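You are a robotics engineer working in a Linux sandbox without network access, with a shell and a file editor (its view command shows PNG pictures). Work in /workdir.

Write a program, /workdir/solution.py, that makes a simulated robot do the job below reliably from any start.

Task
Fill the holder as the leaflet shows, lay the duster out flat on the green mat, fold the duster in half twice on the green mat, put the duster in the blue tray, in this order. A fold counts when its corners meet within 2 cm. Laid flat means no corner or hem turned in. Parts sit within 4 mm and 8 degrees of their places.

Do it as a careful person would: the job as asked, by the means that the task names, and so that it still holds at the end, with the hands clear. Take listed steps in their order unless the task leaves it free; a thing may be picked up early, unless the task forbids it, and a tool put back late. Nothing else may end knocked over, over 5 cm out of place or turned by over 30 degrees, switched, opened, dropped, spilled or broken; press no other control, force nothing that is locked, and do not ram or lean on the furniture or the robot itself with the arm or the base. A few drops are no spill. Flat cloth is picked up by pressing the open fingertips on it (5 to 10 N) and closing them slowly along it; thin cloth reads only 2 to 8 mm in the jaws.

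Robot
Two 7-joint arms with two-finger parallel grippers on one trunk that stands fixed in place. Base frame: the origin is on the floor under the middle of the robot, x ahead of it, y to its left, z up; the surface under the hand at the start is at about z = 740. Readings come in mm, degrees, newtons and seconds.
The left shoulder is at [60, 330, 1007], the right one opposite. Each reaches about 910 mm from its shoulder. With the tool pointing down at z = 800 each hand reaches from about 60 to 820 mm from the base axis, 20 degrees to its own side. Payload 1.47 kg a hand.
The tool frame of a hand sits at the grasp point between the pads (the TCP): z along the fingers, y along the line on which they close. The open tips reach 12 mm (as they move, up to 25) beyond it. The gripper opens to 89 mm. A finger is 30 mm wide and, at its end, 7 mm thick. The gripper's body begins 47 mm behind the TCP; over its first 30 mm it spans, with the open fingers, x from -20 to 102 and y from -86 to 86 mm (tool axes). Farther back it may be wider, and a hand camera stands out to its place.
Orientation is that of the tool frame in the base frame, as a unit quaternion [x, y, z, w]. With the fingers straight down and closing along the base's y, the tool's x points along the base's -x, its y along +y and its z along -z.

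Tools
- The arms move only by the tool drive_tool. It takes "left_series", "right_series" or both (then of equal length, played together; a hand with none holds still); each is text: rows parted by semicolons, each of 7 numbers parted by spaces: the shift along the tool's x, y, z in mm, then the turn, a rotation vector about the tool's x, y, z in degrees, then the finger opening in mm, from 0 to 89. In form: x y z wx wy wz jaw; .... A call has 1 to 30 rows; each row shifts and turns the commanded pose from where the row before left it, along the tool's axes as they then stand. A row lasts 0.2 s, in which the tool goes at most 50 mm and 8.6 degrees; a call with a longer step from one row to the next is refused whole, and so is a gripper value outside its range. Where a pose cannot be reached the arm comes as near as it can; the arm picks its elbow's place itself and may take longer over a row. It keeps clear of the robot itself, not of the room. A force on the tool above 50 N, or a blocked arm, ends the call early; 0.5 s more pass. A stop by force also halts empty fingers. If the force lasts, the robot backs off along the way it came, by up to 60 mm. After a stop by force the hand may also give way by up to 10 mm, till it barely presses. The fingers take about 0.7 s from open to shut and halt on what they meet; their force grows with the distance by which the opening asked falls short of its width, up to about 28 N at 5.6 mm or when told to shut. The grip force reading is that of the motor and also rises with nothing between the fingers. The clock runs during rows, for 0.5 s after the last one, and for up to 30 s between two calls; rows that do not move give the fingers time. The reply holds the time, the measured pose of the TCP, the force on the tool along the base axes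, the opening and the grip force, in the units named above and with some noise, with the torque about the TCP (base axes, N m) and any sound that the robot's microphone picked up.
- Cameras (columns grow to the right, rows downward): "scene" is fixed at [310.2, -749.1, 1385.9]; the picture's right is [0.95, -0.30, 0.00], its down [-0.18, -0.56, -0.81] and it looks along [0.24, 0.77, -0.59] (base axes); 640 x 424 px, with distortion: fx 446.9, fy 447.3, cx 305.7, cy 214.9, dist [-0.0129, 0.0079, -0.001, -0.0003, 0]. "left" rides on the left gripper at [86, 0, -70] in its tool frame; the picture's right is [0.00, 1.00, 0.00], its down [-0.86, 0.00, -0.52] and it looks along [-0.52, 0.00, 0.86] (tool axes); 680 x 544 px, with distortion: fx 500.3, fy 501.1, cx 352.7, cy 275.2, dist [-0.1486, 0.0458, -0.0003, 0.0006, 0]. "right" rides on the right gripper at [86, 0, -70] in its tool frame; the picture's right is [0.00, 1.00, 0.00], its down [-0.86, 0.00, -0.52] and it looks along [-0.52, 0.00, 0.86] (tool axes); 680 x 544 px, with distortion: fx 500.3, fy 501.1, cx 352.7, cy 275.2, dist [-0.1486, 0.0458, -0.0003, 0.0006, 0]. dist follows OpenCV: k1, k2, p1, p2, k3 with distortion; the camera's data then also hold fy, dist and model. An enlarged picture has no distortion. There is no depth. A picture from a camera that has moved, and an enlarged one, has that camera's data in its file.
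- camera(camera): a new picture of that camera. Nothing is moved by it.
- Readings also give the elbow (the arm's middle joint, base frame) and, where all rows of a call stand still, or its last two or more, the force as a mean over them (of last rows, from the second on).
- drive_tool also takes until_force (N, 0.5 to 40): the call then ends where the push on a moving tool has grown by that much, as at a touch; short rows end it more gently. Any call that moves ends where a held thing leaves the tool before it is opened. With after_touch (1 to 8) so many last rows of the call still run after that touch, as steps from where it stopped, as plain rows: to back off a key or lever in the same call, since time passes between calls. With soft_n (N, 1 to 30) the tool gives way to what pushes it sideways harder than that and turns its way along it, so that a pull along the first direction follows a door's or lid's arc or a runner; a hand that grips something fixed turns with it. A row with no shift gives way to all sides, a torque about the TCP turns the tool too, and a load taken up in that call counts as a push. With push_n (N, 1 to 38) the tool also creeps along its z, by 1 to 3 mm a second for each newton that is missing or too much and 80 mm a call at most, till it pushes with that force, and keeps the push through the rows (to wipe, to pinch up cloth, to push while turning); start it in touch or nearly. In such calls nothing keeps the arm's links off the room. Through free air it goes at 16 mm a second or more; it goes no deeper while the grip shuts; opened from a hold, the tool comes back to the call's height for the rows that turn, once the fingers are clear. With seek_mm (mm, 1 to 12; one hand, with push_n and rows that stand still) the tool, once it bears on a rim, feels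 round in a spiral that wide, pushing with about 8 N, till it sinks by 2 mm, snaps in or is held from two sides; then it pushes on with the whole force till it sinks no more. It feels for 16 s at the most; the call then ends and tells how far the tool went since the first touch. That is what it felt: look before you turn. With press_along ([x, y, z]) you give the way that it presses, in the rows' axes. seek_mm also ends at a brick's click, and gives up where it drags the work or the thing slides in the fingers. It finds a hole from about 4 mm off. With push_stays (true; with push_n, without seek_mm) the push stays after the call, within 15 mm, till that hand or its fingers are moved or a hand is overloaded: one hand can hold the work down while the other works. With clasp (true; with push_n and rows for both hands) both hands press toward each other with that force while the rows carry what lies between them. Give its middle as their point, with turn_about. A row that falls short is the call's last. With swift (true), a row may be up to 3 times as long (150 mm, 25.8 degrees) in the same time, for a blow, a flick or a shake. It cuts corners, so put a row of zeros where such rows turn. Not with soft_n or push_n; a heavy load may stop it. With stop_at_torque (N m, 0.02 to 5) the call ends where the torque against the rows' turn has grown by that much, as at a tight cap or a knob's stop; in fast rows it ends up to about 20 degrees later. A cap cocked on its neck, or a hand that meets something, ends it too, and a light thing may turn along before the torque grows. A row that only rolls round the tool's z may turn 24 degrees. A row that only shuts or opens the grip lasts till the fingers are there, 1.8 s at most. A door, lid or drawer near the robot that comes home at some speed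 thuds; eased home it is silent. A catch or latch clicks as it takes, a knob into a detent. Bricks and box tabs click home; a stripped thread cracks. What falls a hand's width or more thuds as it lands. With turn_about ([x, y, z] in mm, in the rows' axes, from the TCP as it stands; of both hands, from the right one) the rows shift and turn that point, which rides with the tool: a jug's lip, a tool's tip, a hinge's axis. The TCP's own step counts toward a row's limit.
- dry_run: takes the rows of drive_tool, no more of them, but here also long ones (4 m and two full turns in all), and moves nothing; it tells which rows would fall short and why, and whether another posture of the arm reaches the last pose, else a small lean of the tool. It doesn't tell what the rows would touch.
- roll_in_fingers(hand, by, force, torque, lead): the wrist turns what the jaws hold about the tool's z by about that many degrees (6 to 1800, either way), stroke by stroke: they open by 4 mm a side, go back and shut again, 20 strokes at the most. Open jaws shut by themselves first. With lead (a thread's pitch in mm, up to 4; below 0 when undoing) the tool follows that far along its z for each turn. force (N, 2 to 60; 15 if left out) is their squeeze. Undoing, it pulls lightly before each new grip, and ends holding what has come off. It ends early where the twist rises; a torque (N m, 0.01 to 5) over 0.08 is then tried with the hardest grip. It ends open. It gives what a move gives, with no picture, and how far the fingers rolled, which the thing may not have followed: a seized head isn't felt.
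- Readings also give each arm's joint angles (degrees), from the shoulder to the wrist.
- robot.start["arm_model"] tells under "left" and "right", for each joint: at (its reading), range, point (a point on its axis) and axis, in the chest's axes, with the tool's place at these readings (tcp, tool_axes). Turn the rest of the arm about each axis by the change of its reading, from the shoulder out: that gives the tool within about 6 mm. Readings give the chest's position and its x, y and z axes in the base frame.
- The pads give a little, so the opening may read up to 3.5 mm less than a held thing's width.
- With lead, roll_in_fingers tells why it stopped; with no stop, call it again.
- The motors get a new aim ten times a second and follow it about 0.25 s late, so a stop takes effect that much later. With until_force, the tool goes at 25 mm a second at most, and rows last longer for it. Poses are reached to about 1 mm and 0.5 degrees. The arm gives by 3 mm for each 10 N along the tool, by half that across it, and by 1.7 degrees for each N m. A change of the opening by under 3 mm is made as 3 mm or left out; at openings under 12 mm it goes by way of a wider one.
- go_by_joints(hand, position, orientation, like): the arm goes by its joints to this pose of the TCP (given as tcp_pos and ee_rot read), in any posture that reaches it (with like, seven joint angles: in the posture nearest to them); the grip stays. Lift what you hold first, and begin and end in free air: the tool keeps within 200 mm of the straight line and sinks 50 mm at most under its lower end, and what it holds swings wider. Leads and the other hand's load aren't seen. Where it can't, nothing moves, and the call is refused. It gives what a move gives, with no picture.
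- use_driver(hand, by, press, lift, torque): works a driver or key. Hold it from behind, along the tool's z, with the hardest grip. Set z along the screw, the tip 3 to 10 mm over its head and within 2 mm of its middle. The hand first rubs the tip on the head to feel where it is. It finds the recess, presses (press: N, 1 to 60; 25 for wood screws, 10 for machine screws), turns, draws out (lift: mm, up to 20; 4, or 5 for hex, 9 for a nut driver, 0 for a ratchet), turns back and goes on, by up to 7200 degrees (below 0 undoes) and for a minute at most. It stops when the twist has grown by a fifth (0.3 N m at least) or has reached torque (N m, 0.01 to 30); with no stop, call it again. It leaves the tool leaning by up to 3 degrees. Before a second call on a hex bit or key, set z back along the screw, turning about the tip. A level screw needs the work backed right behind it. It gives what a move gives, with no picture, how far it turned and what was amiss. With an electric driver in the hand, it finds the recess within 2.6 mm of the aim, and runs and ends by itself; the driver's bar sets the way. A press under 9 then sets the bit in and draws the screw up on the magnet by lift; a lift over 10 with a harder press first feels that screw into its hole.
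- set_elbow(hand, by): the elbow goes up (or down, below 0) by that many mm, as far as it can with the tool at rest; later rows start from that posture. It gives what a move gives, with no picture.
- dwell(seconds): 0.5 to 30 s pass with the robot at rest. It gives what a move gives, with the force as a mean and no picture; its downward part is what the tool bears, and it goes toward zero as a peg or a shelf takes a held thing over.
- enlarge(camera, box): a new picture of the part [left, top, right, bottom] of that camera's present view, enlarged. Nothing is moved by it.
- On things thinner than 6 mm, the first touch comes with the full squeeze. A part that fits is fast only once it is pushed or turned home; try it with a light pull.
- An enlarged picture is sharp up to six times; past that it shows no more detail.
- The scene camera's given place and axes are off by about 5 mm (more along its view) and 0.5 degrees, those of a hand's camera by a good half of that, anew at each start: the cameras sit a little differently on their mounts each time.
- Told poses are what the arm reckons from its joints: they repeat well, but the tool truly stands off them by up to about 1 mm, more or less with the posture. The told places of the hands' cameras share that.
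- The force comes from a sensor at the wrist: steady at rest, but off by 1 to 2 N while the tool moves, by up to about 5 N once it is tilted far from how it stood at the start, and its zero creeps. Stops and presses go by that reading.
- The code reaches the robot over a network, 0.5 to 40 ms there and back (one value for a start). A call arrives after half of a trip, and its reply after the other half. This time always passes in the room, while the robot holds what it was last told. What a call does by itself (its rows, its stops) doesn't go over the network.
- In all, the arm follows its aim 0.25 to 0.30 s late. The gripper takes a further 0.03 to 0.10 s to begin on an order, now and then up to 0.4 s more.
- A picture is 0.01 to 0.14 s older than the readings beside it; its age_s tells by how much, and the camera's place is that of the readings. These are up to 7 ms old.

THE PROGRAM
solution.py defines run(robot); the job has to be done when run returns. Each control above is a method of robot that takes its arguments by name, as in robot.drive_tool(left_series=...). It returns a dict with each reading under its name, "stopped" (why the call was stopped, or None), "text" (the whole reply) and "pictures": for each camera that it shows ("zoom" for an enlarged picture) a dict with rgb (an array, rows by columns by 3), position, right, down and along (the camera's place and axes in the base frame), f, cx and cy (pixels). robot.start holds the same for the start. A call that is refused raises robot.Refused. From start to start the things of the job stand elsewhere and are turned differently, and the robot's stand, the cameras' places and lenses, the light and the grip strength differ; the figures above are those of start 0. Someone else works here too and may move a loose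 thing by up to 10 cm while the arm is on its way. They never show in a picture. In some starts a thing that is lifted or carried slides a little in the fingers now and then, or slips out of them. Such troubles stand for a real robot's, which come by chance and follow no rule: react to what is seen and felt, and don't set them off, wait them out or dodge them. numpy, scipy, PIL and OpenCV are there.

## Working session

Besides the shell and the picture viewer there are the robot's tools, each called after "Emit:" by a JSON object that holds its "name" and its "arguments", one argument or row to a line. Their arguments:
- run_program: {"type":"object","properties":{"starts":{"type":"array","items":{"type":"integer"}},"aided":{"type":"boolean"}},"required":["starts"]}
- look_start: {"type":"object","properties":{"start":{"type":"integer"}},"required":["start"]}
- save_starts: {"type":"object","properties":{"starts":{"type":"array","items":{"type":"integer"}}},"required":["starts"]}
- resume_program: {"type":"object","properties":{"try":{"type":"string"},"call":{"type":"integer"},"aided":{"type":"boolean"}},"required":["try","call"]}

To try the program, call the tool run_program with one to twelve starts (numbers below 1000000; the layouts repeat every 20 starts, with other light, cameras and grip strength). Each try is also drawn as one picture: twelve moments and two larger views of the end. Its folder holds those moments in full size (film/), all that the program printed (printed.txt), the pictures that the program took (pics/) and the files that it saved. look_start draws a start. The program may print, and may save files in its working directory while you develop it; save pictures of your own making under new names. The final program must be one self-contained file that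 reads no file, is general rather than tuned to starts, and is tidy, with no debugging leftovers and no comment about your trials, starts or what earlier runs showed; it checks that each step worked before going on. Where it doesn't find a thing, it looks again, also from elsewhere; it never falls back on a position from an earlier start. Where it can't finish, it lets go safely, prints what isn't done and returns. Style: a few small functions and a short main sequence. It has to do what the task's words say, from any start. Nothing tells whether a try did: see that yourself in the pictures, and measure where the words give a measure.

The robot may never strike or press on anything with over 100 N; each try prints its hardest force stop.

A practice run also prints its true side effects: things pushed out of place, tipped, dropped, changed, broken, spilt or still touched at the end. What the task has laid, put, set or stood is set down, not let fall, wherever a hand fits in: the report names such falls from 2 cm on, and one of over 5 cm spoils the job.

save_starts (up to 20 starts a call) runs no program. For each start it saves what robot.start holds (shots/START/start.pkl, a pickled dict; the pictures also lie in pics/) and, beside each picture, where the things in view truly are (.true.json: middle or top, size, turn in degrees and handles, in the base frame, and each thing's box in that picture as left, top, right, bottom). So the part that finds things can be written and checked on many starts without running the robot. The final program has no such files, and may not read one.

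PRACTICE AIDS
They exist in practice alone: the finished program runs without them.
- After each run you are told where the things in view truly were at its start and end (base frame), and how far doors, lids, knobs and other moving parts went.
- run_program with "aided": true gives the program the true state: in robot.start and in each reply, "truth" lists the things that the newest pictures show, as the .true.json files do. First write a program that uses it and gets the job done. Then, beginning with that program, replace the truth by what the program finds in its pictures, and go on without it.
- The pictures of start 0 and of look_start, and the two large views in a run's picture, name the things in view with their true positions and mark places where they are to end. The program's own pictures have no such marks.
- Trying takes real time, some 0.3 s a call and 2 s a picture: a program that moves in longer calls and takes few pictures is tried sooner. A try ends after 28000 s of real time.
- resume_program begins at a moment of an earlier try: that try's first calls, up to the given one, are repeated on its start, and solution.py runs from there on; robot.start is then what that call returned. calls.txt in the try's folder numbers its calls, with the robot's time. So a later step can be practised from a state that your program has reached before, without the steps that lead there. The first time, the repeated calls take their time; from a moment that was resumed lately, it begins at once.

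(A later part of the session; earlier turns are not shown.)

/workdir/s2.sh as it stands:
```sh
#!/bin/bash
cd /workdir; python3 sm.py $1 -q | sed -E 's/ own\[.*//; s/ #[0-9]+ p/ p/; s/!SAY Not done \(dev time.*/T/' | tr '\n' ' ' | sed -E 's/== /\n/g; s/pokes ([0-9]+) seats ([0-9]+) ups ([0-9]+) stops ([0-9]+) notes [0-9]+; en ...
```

```bash
cd /workdir; sed -i 's/s\/>\/\/g/s\/>\/\/g; s\/GAP [0-9]+ \\[\\[[^ ]*\\]\\]\/\/g; s\/!SAY \/\/g; s\/Traceback.*dev time\/T\//' s2.sh; ./s2.sh 069
```

```text
069_start140 H1,5,0,0 2562s 23 D 32 S 63 S 85 w0 95 w1 91 w3 93 S 96 w0 94 p36 
  F1 51 p39 d[2,5,5,1] e[141,284,141,275] GAP[[5,-8,16],[-1,-4,1]] P(6 65 48 28 0) Ps [8,5] [-4,-1] 277 Pr [9,5] [-4,0] 250 Pr 4.40 Pl 4.40 Pg [16,-4] [0,-2] 227 
  F2 26 p42 d[3,5,3,4] e[148,141,140,141]  STACK u [-14,7,5,2] v [1,-8,-4,-2] z [0,5,5,4] gap 23/24 top 21 Pcrease2 
  PUT 27 p47 d[7,9,4,5] e[141,145,138,151]  Pin 2 [3,19] STACK u [-16,-5,-6,-13] v [-10,-20,-15,-8] z [2,21,23,8] gap 15/24 top 31 
  PUT 26 p52 d[6,6,8,10] e[138,148,136,152]  Pin 0 [2,16] STACK u [-18,-6,-6,-22] v [-6,-16,-13,-14] z [2,19,22,10] gap 16/24 top 29 26 p58 d[5,6,6,9] e[138,147,135,151]  !LOST D 20 D 21 P0.00 !miss S 22 D 25 !miss S 25 D 39 S 92 p71 
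  F1 50 p74 d[2,8,3,2] e[143,286,140,270] GAP[[-3,-9,3],[-2,-8,6]] P(8 65 48 34 2) Ps [9,-3] [-8,-2] 276 Pr [11,-3] [-7,0] 254 Pr 4.40 Pl 3.60 Pg [19,-10] [3,-7] 233 
  F2 29 p77 d[5,26,16,3] e[168,163,147,139]  STACK u [-33,1,-20,-25] v [-7,-27,-31,-24] z [6,10,5,13] gap 40/43 top 28 
069_start141 H2,5,0,0 2782s 24 D 31 S 62 S 94 w0 94 w1 97 !LOST S 88 w5 97 w2 97 S 97 w3 97 S 88 w5 96 S 96 w3 96 p48 
  F1 49 p51 d[2,4,2,1] e[139,279,138,272] GAP[[-3,-2,2],[-4,-4,11]] P(8 65 62 28 2) Ps [-4,-4] [2,-3] 272 Pr [-4,-4] [5,-4] 244 Pl 10.10 Pl 10.40 Pl 10.10 Pr 6.10 Pg [-2,-5] [13,-10] 223 
  F2 39 p54 d[3,10,5,3] e[138,227,139,214]  S 50 S 47 S* 55 S* 85 S 84 S 95 p70 
  F1 50 p73 d[3,4,2,2] e[139,275,139,278] GAP[[-1,-8,1],[-1,3,13]] P(6 65 62 34 0) Ps [3,-1] [8,-1] 279 Pr [4,-1] [9,-2] 242 Pl 5.80 Pr 7.20 Pr 5.80 Pg [30,-24] [11,-1] 212 
  F2 27 p76 d[4,5,28,6] e[143,152,153,141]  STACK u [-28,-1,-24,-36] v [-2,-31,-4,-5] z [0,10,4,3] gap 44/48 top 24 
069_start142 H0,0,0,0 546s !LOST !LOST !LOST !NOTE heardd <run_path.Unfinished: the nozzle tube has fallen where it cannot be picked up 
069_start143 H3,5,0,0 2994s 23 D 41 S 97 no w3 97 S 88 w2 86 w5 86 w7 89 w0 96 p36 
  F1 50 p39 d[2,5,5,2] e[137,287,142,276] GAP[[-2,-10,10],[-2,-4,15]] P(8 65 62 34 2) Ps [10,-2] [-4,-2] 275 Pr [16,-2] [-1,-2] 247 Pr 4.30 Pl 4.10 Pg [20,-9] [1,-2] 227 
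  F2 29 p42 d[5,25,15,5] e[165,161,153,142]  STACK u [-35,-6,-30,-30] v [-3,-26,-24,-24] z [5,11,12,19] gap 37/40 top 22 29 p48 d[6,24,16,5] e[164,160,154,142]  !LOST P0.00 !miss S 28 S 64 S 96 w0 97 S 98 w1 94 p57 
  F1 50 p60 d[2,5,4,1] e[139,282,139,273] GAP[[-1,-1,8],[-5,5,5]] P(6 65 48 28 0) Ps [1,-1] [5,-5] 276 Pr [1,-1] [13,-9] 252 Pr 6.50 Pr 8.40 Pr 7.70 Pl 3.60 Pg [3,-2] [20,-17] 232 
  F2 39 p63 d[2,7,19,5] e[142,236,142,206]  S 62 S 38 S 59 S 96 w0 91 w2 90 S 96 w3 96 p78 
  F1 50 p81 d[3,7,4,1] e[139,283,138,278] GAP[[-1,0,5],[-3,3,5]] P(6 65 62 28 0) Ps [0,-1] [3,-3] 274 Pr [1,-1] [12,-7] 243 Pr 6.70 Pr 3.10 Pl 4.10 Pg [14,-8] [34,-25] 230 
  F2 30 p84 d[9,44,19,9] e[176,168,161,144]  STACK u [-57,-38,-7,-46] v [-32,-36,-44,-8] z [0,0,0,0] gap 52/58 top 22 
069_start144 H1,5,0,0 3195s 21 !STOP  (left hand): the force on the tool passed its limit at 50 N (the readings are from after the stop) D 43 S 72 S 95 p31 
  F1 48 p34 d[2,3,5,2] e[136,273,138,275] GAP[[0,2,7],[0,5,8]] P(8 65 48 34 2) Ps [5,0] [-2,0] 273 Pr [6,-1] [-2,0] 245 Pl 3.60 Pr 3.60 Pg [14,-7] [-2,-1] 220 
  F2 27 p37 d[3,9,24,5] e[138,149,160,141]  STACK u [-30,-5,-28,-26] v [-11,-24,-5,-3] z [0,0,1,8] gap 30/32 top 19 Pcrease2 
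  PUT 26 p42 d[5,25,7,4] e[151,159,138,141]  Pin -5 [5,11] STACK u [-22,-3,-35,-36] v [-10,-20,-3,0] z [2,7,5,10] gap 38/41 top 22 26 p48 d[5,25,6,4] e[151,159,138,141]  D 39 S 50 !LOST S 57 S 70 S 94 w3 93 p57 
  F1 47 p60 d[2,5,8,5] e[138,275,133,269] GAP[[2,-11,4],[2,-2,2]] P(6 65 48 34 0) Ps [-2,2] [11,2] 274 Pr [5,2] [12,2] 253 Pl 3.20 Pr 8.80 Pr 3.60 Pg [2,-5] [14,0] 230 
  F2 26 p63 d[8,19,6,6] e[146,154,150,131]  STACK u [-18,-6,-3,-19] v [-18,-25,-5,-2] z [1,0,0,2] gap 26/26 top 20 Pcrease2 
  PUT 24 p68 d[13,3,9,7] e[140,153,132,134]  Pin -9 [8,12] STACK u [-13,-2,-1,-26] v [0,-8,4,4] z [5,3,10,6] gap 27/27 top 41 24 p74 d[14,3,9,8] e[140,153,133,135]  D 31 S 44 S 93 w2 93 w0 91 S 85 w0 90 w2 91 S 93 w3 93 p87 
  F1 48 p90 d[2,5,8,2] e[135,275,138,273] GAP[[0,-4,6],[11,0,22]] P(6 65 48 28 0) Ps [0,11] [4,0] 270 Pr [2,9] [3,1] 240 Pl 4.00 Pr 6.80 Pr 3.60 Pg [12,-1] [13,-6] 228 
  F2 26 p93 d[5,4,12,3] e[139,142,150,140]  STACK u [-24,-6,-5,-21] v [-1,-10,-13,-6] z [0,5,5,10] gap 23/24 top 29 Pcrease2 
  PUT 26 p98 d[3,9,4,2] e[146,148,136,140]  Pin -6 [8,12] STACK u [-16,-5,-4,-14] v [4,-3,-4,-3] z [2,11,12,18] gap 15/18 top 24 
069_start146 H8,5,0,0 2653s 22 D 40 S 41 S 88 w1 88 S 88 w2 87 w3 89 w5 89 w7 88 w0 89 S 99 w0 100 p40 
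  F1 51 p43 d[2,4,3,2] e[141,282,140,279] GAP[[0,0,2],[-3,3,4]] P(8 65 48 34 0) Ps [0,0] [3,-3] 278 Pr [0,0] [3,-3] 252 Pr 3.60 Pl 5.00 Pg [2,-2] [3,-3] 214 
  F2 26 p46 d[4,7,3,5] e[145,141,144,141]  STACK u [-14,-3,-1,-6] v [-3,-10,-10,-4] z [1,3,3,6] gap 15/15 top 15 
  PUT 33 p51 d[13,41,72,40] e[158,230,164,206]  Pin 45 [-2,30] 33 p55 d[14,37,72,39] e[155,229,165,205]  !miss D 33 !miss D 32 D 33 S 33 S 52 S 98 w0 99 p68 
  F1 51 p71 d[2,4,5,2] e[140,281,139,280] GAP[[-2,-4,1],[0,-1,3]] P(8 65 48 34 2) Ps [4,-2] [-1,0] 278 Pr [4,-1] [0,0] 254 Pr 4.00 Pl 5.00 Pg [11,-5] [12,-9] 230 
  F2 27 p74 d[6,10,5,3] e[155,141,139,142]  STACK u [-18,-4,-1,-16] v [-3,-9,-15,-5] z [5,2,5,5] gap 21/21 top 26 Pcrease2 
  PUT 25 p79 d[8,2,4,9] e[143,136,140,147]  Pin -3 [0,20] STACK u [-10,-7,-4,-26] v [-7,-8,-14,1] z [7,9,10,3] gap 26/28 top 28 
069_start147 H3,5,0,0 2957s 22 D 37 S 90 w0 92 w2 93 S 94 w3 95 p34 
  F1 49 p37 d[3,6,2,10] e[136,278,133,277] GAP[[4,-1,11],[5,4,15]] P(6 65 62 28 0) Ps [1,4] [4,5] 277 Pr [4,6] [8,3] 245 Pr 10.40 Pr 5.50 Pl 4.00 Pg [4,5] [27,-9] 213 
  F2 28 p40 d[9,15,13,5] e[164,148,151,141]  STACK u [-38,-28,-2,-28] v [-12,-13,-14,-2] z [0,1,0,14] gap 36/36 top 19 28 p46 d[8,15,13,5] e[164,149,151,140]  P3.20 S 48 S 56 S 40 S 73 !NOTE the r !STOP  (left hand): the arm was blocked (arm near the other arm) !STOP  (left hand): the arm was blocked (arm near the other arm) S 73 S 84 w5 23 D 31 S 43 S 73 S 93 w2 94 S 72 S 90 no w2 90 S 93 no w0 93 w2 93 w1 94 S 93 p78 
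  F1 49 p81 d[2,4,6,2] e[136,277,136,275] GAP[[0,-4,2],[2,-2,1]] <run_path.Unfinished: dev time 
069_start149 H10,6,0,0 2967s 23 D 36 S 46 S 44 S* 85 w0 95 w2 91 w5 91 p41 
  F1 50 p44 d[1,5,7,2] e[141,290,142,270] GAP[[-3,-15,5],[-2,-5,11]] S 57 S 79 S 88 w4 89 w6 87 w1 89 w2 82 S 91 w0 89 w4 94 w1 100 S 87 w2 82 S 98 w1 99 w3 96 p70 
  F1 51 p73 d[3,6,5,2] e[141,286,141,280] GAP[[6,2,17],[-3,7,4]] P(8 65 62 34 2) Ps [7,-3] [-2,6] 275 Pr [11,-3] [2,7] 249 Pl 4.00 Pr 5.10 Pg [13,-9] [11,2] 226 
  F2 27 p76 d[5,6,10,3] e[146,141,151,144]  STACK u [-19,-4,-1,-16] v [-1,-10,-13,-11] z [2,4,5,23] gap 22/24 top 28 !NOTE left : the arm is stretched; short by 5.0 mm and 0.0 degrees) !NOTE left : the arm is stretched; short by 5.0 mm and 0.0 degrees) 
  PUT 41 p83 d[9,10,12,30] e[206,147,264,162]  Pin 122 [-23,93] 41 p89 d[7,9,12,31] e[205,147,265,162]  D 34 S 44 D 32 <run_path.Unfinished: dev time 
069_start152 H0,5,0,0 2996s 24 D 40 S 59 D 42 S 44 S 72 S 92 p37 
  F1 49 p40 d[2,2,3,2] e[135,277,137,274] GAP[[-1,2,4],[1,14,7]] P(6 65 62 34 2) Ps [-2,-1] [14,1] 279 Pr [1,-1] [17,1] 247 Pr 4.30 Pl 3.90 Pg [1,-2] [34,-6] 216 
  F2 28 p43 d[7,9,21,3] e[163,151,147,138]  STACK u [-27,-23,4,-29] v [-14,-17,-8,-5] z [1,2,0,8] gap 34/35 top 21 28 p49 d[7,9,22,2] e[162,150,148,138]  S 42 S 55 S 95 p55 
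  F1 49 p58 d[2,3,5,1] e[136,277,136,276] GAP[[0,-1,4],[-1,2,2]] P(6 65 48 34 0) Ps [1,0] [2,-1] 278 Pr [1,0] [2,-1] 248 Pr 4.70 Pl 5.50 Pg [11,-7] [6,-4] 230 
  F2 26 p61 d[5,13,12,4] e[149,146,138,140]  STACK u [-12,5,5,-8] v [-10,-19,-14,-6] z [1,3,3,0] gap 19/20 top 24 Pcrease2 
  PUT 25 p66 d[17,4,3,4] e[151,138,137,145]  Pin -7 [3,17] STACK u [-9,-4,-5,-27] v [-19,-24,-23,-13] z [6,9,9,2] gap 26/28 top 24 25 p72 d[17,5,2,4] e[151,138,137,144]  D 43 S 52 S* 47 S* 80 S 91 w3 92 w0 84 w5 85 w2 83 S 91 w3 92 p89 
  F1 48 p92 d[2,6,4,2] e[136,277,137,272] GAP[[2,4,1],[-1,5,10]] <run_path.Unfinished: dev time 
069_start153 H2,5,0,0 3012s 23 D 34 !miss S 35 S 71 S 99 p32 
  F1 51 p35 d[2,4,5,2] e[140,285,142,278] GAP[[-1,-7,1],[-1,-7,1]] P(6 65 48 34 2) Ps [-7,-1] [7,-1] 275 Pr [-5,2] [7,-1] 248 Pl 4.80 Pr 4.80 Pg [8,-12] [13,-6] 230 
  F2 27 p38 d[3,5,7,4] e[142,142,153,142]  STACK u [-15,-2,1,-13] v [-4,-16,-11,-5] z [0,0,5,9] gap 17/18 top 23 
  PUT 34 p45 d[51,13,44,44] e[226,139,232,167]  Pin 37 [-31,25] 34 p51 d[49,13,45,44] e[224,141,231,167]  D 34 D 36 S 44 S 97 w0 96 !miss S 96 S 92 w2 94 w0 96 w3 96 p68 
  F1 51 p71 d[1,6,6,2] e[140,289,143,272] GAP[[0,-10,0],[-3,-8,0]] P(8 65 48 28 2) Ps [-8,-3] [10,0] 275 Pr [-3,-3] [10,-1] 249 Pl 4.00 Pr 4.40 Pg [8,-14] [14,-5] 233 
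  F2 27 p74 d[3,5,8,5] e[141,144,153,142]  STACK u [-13,-2,-1,-19] v [-6,-18,-12,-7] z [4,6,11,8] gap 21/21 top 23 
  PUT 35 p81 d[43,39,40,3] e[197,213,155,180]  Pin 47 [-21,31] 35 p87 d[43,37,40,3] e[195,212,155,181]  D 34 D 31 S 41 S 43 <run_path.Unfinished: dev time 
069_start156 H5,5,0,0 2979s 21 D 40 S 54 S 98 w3 94 p32 
  F1 51 p35 d[4,5,8,2] e[139,285,140,276] GAP[[2,4,8],[-5,7,10]] P(6 65 62 34 0) Ps [-4,2] [7,-5] 276 Pr [-2,1] [9,-4] 245 Pr 3.80 Pl 5.10 Pg [2,0] [12,-6] 212 
  F2 27 p38 d[6,14,3,3] e[149,151,140,142]  STACK u [-10,-5,-2,-14] v [-12,-13,-15,-4] z [0,2,2,12] gap 16/19 top 23 
  PUT 31 p43 d[17,27,55,35] e[139,211,158,201]  Pin 44 [-5,35] 31 p47 d[17,26,55,35] e[139,212,159,201]  D 43 D 59 S 74 S 77 S 78 S 89 w1 93 w0 88 w2 92 p62 
  F1 50 p65 d[2,9,6,1] e[142,287,141,269] GAP[[7,4,1],[-1,-5,7]] P(8 65 48 34 2) Ps [4,-7] [-5,-1] 271 Pr [8,-3] [-4,1] 250 Pr 3.80 Pl 3.80 Pg [21,-19] [0,1] 234 
  F2 29 p68 d[5,14,23,4] e[169,148,153,140]  STACK u [-32,-4,-28,-32] v [-1,-13,-10,-7] z [0,1,10,14] gap 30/31 top 21 Pcrease2 
  PUT 29 p73 d[25,16,2,7] e[154,163,134,169]  Pin 26 [-15,28] STACK u [-31,-6,-33,-49] v [-8,-29,-28,-25] z [24,14,34,21] gap 43/44 top 35 
  PUT 28 p78 d[12,3,4,8] e[137,155,135,174]  Pin 6 [-6,13] STACK u [-23,-13,-31,-63] v [-1,-14,-14,-12] z [2,27,19,14] gap 50/52 top 29 28 p84 d[13,3,5,8] e[138,155,135,174]  D 23 D 37 S 71 S 97 w2 92 S 97 p93 <run_path.Unfinished: dev time 
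069_start159 H8,6,0,0 3154s 23 D 41 S 89 w5 82 S 75 S 98 S 97 w3 88 w5 93 S 96 w0 97 w2 96 !LOST S 97 p49 
  F1 50 p52 d[2,3,4,2] e[140,282,141,275] GAP[[14,-16,10],[-1,-7,1]] P(6 65 62 28 2) Ps [16,14] [-7,-1] 273 Pr [16,12] [-6,0] 233 Pr 3.70 Pl 4.40 Pg [22,14] [7,-11] 197 
  F2 27 p55 d[5,14,6,3] e[153,145,143,142]  STACK u [-18,1,-3,-12] v [-10,-15,-18,-6] z [0,7,12,8] gap 19/21 top 26 Pcrease2 
  PUT 28 p60 d[33,10,10,7] e[162,146,147,154]  Pin 3 [-9,14] STACK u [-20,-10,-14,-36] v [-31,-37,-41,-6] z [2,25,29,3] gap 42/51 top 32 
  PUT 28 p65 d[34,15,11,7] e[163,149,150,155]  Pin 4 [-7,16] STACK u [-18,-10,-13,-37] v [-32,-39,-44,-4] z [2,26,30,2] gap 46/55 top 31 28 p71 d[34,15,11,6] e[163,149,149,155]  D 28 D 30 S 54 S 88 w1 84 w5 86 !miss S 89 S 97 w0 98 p87 
  F1 50 p90 d[4,4,6,2] e[137,283,142,276] GAP[[8,0,1],[5,0,13]] P(8 65 48 28 0) Ps [0,5] [0,-8] 276 Pr [0,5] [3,-5] 247 Pl 3.20 Pr 4.80 Pg [1,6] [1,-6] 216 
  F2 26 p93 d[7,10,3,2] e[140,148,143,142]  STACK u [-12,-4,2,0] v [-7,-11,-7,-1] z [0,0,3,1] gap 14/14 top 20 !NOTE left : the arm would meet the other arm; short by 14.0 mm and 1.0 degrees) 
  PUT 27 p98 d[5,13,5,3] e[142,149,144,141]  Pin 295 [-81,315] STACK u [-13,-5,1,-2] v [-4,-8,-4,1] z [0,0,4,2] gap 14/15 top 18 
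  PUT 31 p103 d[14,53,51,10] e[196,181,198,131]  Pin 44 [10,32] 
```

```bash
cd /workdir; ls; wc -l src/*; cat build.sh; cat src/1_head.py src/6_main.py
```

```text
base.py
build.sh
heaps.py
last.sh
log.txt
mont.py
ov.py
pics
pk.py
runs
s2.sh
shots
sm.py
sm.sh
solution.py
src
src_021
src_022
src_027
src_044
src_065
start0
sub.py
t1.py
t10.py
t11.py
t12.py
t13.py
t14.py
t15.py
t16.py
t17.py
t18.py
t19.py
t2.py
t20.py
t21.py
t22.py
t23.py
t24.py
t25.py
t26.py
t27.py
t28.py
t3.py
t4.py
t5.py
t6.py
t7.py
t8.py
t9.py
util.py
v
z.sh
z2.sh
zz.sh
   142 src/1_head.py
   292 src/2_vision.py
   206 src/3_arms.py
   373 src/4_holder.py
   717 src/5_cloth.py
    70 src/6_main.py
   157 src/dev.py
    35 src/m.py
   716 src/old_5_corner_tow.txt
    45 src/p.py
    35 src/q.py
    55 src/q_turn.py
    55 src/r.py
    58 src/r_brush.py
    64 src/r_trail.py
    13 src/ridge_old.py
    31 src/s.py
    11 src/x.py
    31 src/y.py
  3106 total
#!/bin/bash
cd /workdir; cat src/[1-9]_*.py src/dev.py src/${1:-x}.py > solution.py && python3 -c "import solution" && date
"""Fill the wooden holder, then lay the duster flat, fold it twice and put it in the tray.

Lengths are in mm and angles in degrees, in the robot's base frame. A hand's pose is
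(x, y, z, yaw, lean, roll), with the fingers straight down where lean and roll are 0.
"""
from collections import namedtuple
from contextlib import suppress
from copy import copy
from itertools import combinations, permutations, product

import cv2
import numpy as np
from scipy import ndimage
from scipy.optimize import least_squares
from scipy.spatial import cKDTree
from scipy.spatial.transform import Rotation

UP = np.array([0.0, 0.0, 1.0])
SIDE = {"left": 1, "right": -1}
OPEN = 89
CAMERA = np.array([86.0, 0.0, -70.0])
PLUMB_LEAN = -31
TABLE_Z, MAT_Z, HOLDER_Z = 740.0, 742.0, 768.0
MAT_SIZE, TRAY_SIZE, HOLDER_SIZE = (340, 340), (190, 190), (232, 58)
HOLE_DEPTH, HOLE_PLAY = 19, 0.8

# A part is a stack of bands: (bottom, top, bottom radius, top radius, colour).
Part = namedtuple("Part", "name hole radius height grip_height key bands")
PARTS = (
    Part("spray bottle", -92, 17, 114, 67, 1,
         ((0, 20, 17, 17, "white"), (20, 68, 17, 17, "blue"), (68, 78, 17, 17, "white"),
          (78, 90, 17, 9, "white"), (90, 102, 9, 9, "black"), (102, 114, 6.5, 6.5, "white"))),
    Part("glue stick", -47, 11, 88, 74, 2,
         ((0, 12, 10.5, 10.5, "purple"), (12, 64, 11, 11, "white"), (64, 88, 10.7, 10.7, "purple"))),
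    Part("grease pot", 3, 22, 48, 42, 1, ((0, 36, 22, 22, "cream"), (36, 48, 22.3, 22.3, "red"))),
    Part("oil bottle", 56, 14, 98, 48, 3,
         ((0, 23, 14, 14, "yellow"), (23, 54, 14, 14, "green"), (54, 58, 14, 14, "yellow"),
          (58, 68, 14, 7, "yellow"), (68, 76, 7.3, 7.3, "green"), (76, 98, 7.3, 2, "green"))),
    Part("nozzle tube", 97, 8, 64, 52, 0, ((0, 51, 8, 8, "yellow"), (51, 64, 8, 8, "black"))),
)

Flat = namedtuple("Flat", "centre yaw size")
Stance = namedtuple("Stance", "foot axis")


class Unfinished(Exception):
    """A step could not be done."""


# ---------------------------------------------------------------- geometry

def unit(v):
    return v / np.maximum(np.linalg.norm(v, axis=-1, keepdims=True), 1e-9)


def length(v):
    return np.linalg.norm(v, axis=-1)


def wrap(angle):
    return (angle + 180) % 360 - 180


def heading(angle):
    angle = np.radians(angle)
    return np.stack([np.cos(angle), np.sin(angle), np.zeros_like(angle)], axis=-1)


def bearing(v):
    return np.degrees(np.arctan2(v[..., 1], v[..., 0]))


def at_height(point, z):
    return np.array([point[0], point[1], z], float)


def ramp(value, zero, one):
    return np.clip((value - zero) / (one - zero), 0, 1)


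def grid(centre, half, step):
    """Level square grid of points, indexed [x, y]."""
    ticks = np.arange(-half, half + step / 2, step)
    x, y = np.meshgrid(ticks, ticks, indexing="ij")
    return centre + np.stack([x, y, np.zeros_like(x)], axis=-1)


def corners_of(flat):
    signs = np.array([[1, 1], [-1, 1], [-1, -1], [1, -1]])
    return flat.centre + (signs * flat.size / 2) @ heading([flat.yaw, flat.yaw + 90])


def outside(flat, points):
    """Level distance of points from a rectangle, below 0 inside it."""
    over = np.abs((points - flat.centre) @ heading([flat.yaw, flat.yaw + 90]).T) - np.divide(flat.size, 2)
    return length(np.maximum(over, 0)) + np.minimum(over.max(axis=-1), 0)


def ring(axis, count):
    """Unit vectors all round an axis."""
    u = unit(np.cross(axis, UP if abs(axis[2]) < 0.7 else [1.0, 0, 0]))
    return heading(np.arange(count) * 360 / count)[:, :2] @ [u, np.cross(axis, u)]


def tool_axes(pose):
    """Rotation matrix whose columns are the tool's axes."""
    yaw, lean, roll = pose[-3:]
    return Rotation.from_euler("ZYX", [yaw, -lean, roll], degrees=True).as_matrix() * [-1, 1, -1]


def pose_of(place, axes):
    yaw, pitch, roll = Rotation.from_matrix(axes * [-1, 1, -1]).as_euler("ZYX", degrees=True)
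    return np.array([*place, yaw, -pitch, roll])


def pose_with(tool_point, place, yaw, lean=0, roll=0):
    """The pose that brings a point given in the tool frame to a place."""
    return np.array([*(place - tool_axes((yaw, lean, roll)) @ tool_point), yaw, lean, roll])


def shifted(pose, shift):
    return np.array([*(pose[:3] + shift), *pose[3:]])


def tip_reach(jaw):
    """How far the fingertips stand beyond the TCP at an opening."""
    return np.sqrt(55 ** 2 - (jaw / 2 - 9) ** 2) - 30


def finger_boxes(jaw):
    """The fingers as boxes (x range, y range, z range) in the tool frame."""
    tip, inner = tip_reach(jaw), jaw / 2
    return [((-wide, wide), (side * inner, side * (inner + thick)), (tip - back, tip - front))
            for side in (1, -1)
            for wide, thick, front, back in ((15, 7, 0, 20), (15, 13, 20, 42), (13, 22, 42, 54), (13, 34, 54, 72))]


def box_points(box, step):
    ticks = [np.linspace(a, b, int(abs(b - a) / step) + 2) for a, b in box]
    return np.stack(np.meshgrid(*ticks), axis=-1).reshape(-1, 3)




# ---------------------------------------------------------------- the job

STEPS = ["fill the holder", "lay the duster flat", "fold it once", "fold it twice", "put it in the tray"]


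def in_tray(table, cloth):
    return outside(table.tray, cloth.outline).max() < 2


def fold_checked(arms, table, cloth, how, slack):
    """Fold the duster, again if it was not picked up; give how it lies, or None if its corners do not meet."""
    size = np.array([DUSTER / 2, DUSTER * round(2 * openness(cloth)) / 2])
    for _ in range(3):
        before = cloth
        fold(arms, table, cloth, how)
        cloth = look_at_cloth(arms, table)
        if not lies_alike(before, cloth):
            break
    return cloth if misfit(cloth, size) < slack and lies_clear(table, cloth) else None


def put_away_checked(arms, table, cloth, slack):
    """Bring the duster into the tray, again if it fell short; tell whether it lies there still folded."""
    for _ in range(4):
        put_away(arms, table, cloth)
        cloth = look_at_cloth(arms, table)
        if misfit(cloth, (DUSTER / 2, DUSTER / 2)) > slack:
            break
        if in_tray(table, cloth):
            return True
    return False


def attempt(arms, table, chance, slack, done):
    """Go through the steps in their order, noting each that has worked, till one has not."""
    fill_holder(arms, table)
    done[:] = STEPS[:1]
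    cloth = lay_flat(arms, table, chance)
    done[:] = STEPS[:2]
    for how in FOLDS:
        cloth = fold_checked(arms, table, cloth, how, slack)
        if cloth is None:
            return
        done.append(STEPS[len(done)])
    if put_away_checked(arms, table, cloth, slack):
        done[:] = STEPS if holder_is_full(arms, table) else []


def stand_clear(arms):
    """Set down whatever is still held, and take the hands out of the way."""
    for hand in holding(arms, SIDE):
        arms.shift([hand], (TABLE_Z - arms.pose(hand)[2]) * UP, speed=25, until_force=3)
        arms.grip([hand], arms.opening(hand) + 20)
    arms.travel({hand: arms.rest_pose(hand) for hand in SIDE})


def run(robot):
    arms, table, chance, done = Arms(robot), Table(), np.random.default_rng(0), []
    reason = "the duster's corners would not stay together"
    try:
        for slack in (0, 0, 2, 4, 8, 20):
            if done != STEPS:
                attempt(arms, table, chance, slack, done)
    except (Unfinished, robot.Refused) as trouble:
        reason = trouble
    with suppress(robot.Refused):
        stand_clear(arms)
    print("All done." if done == STEPS else f"Not done ({reason}): {', '.join(STEPS[len(done):])}.")
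```

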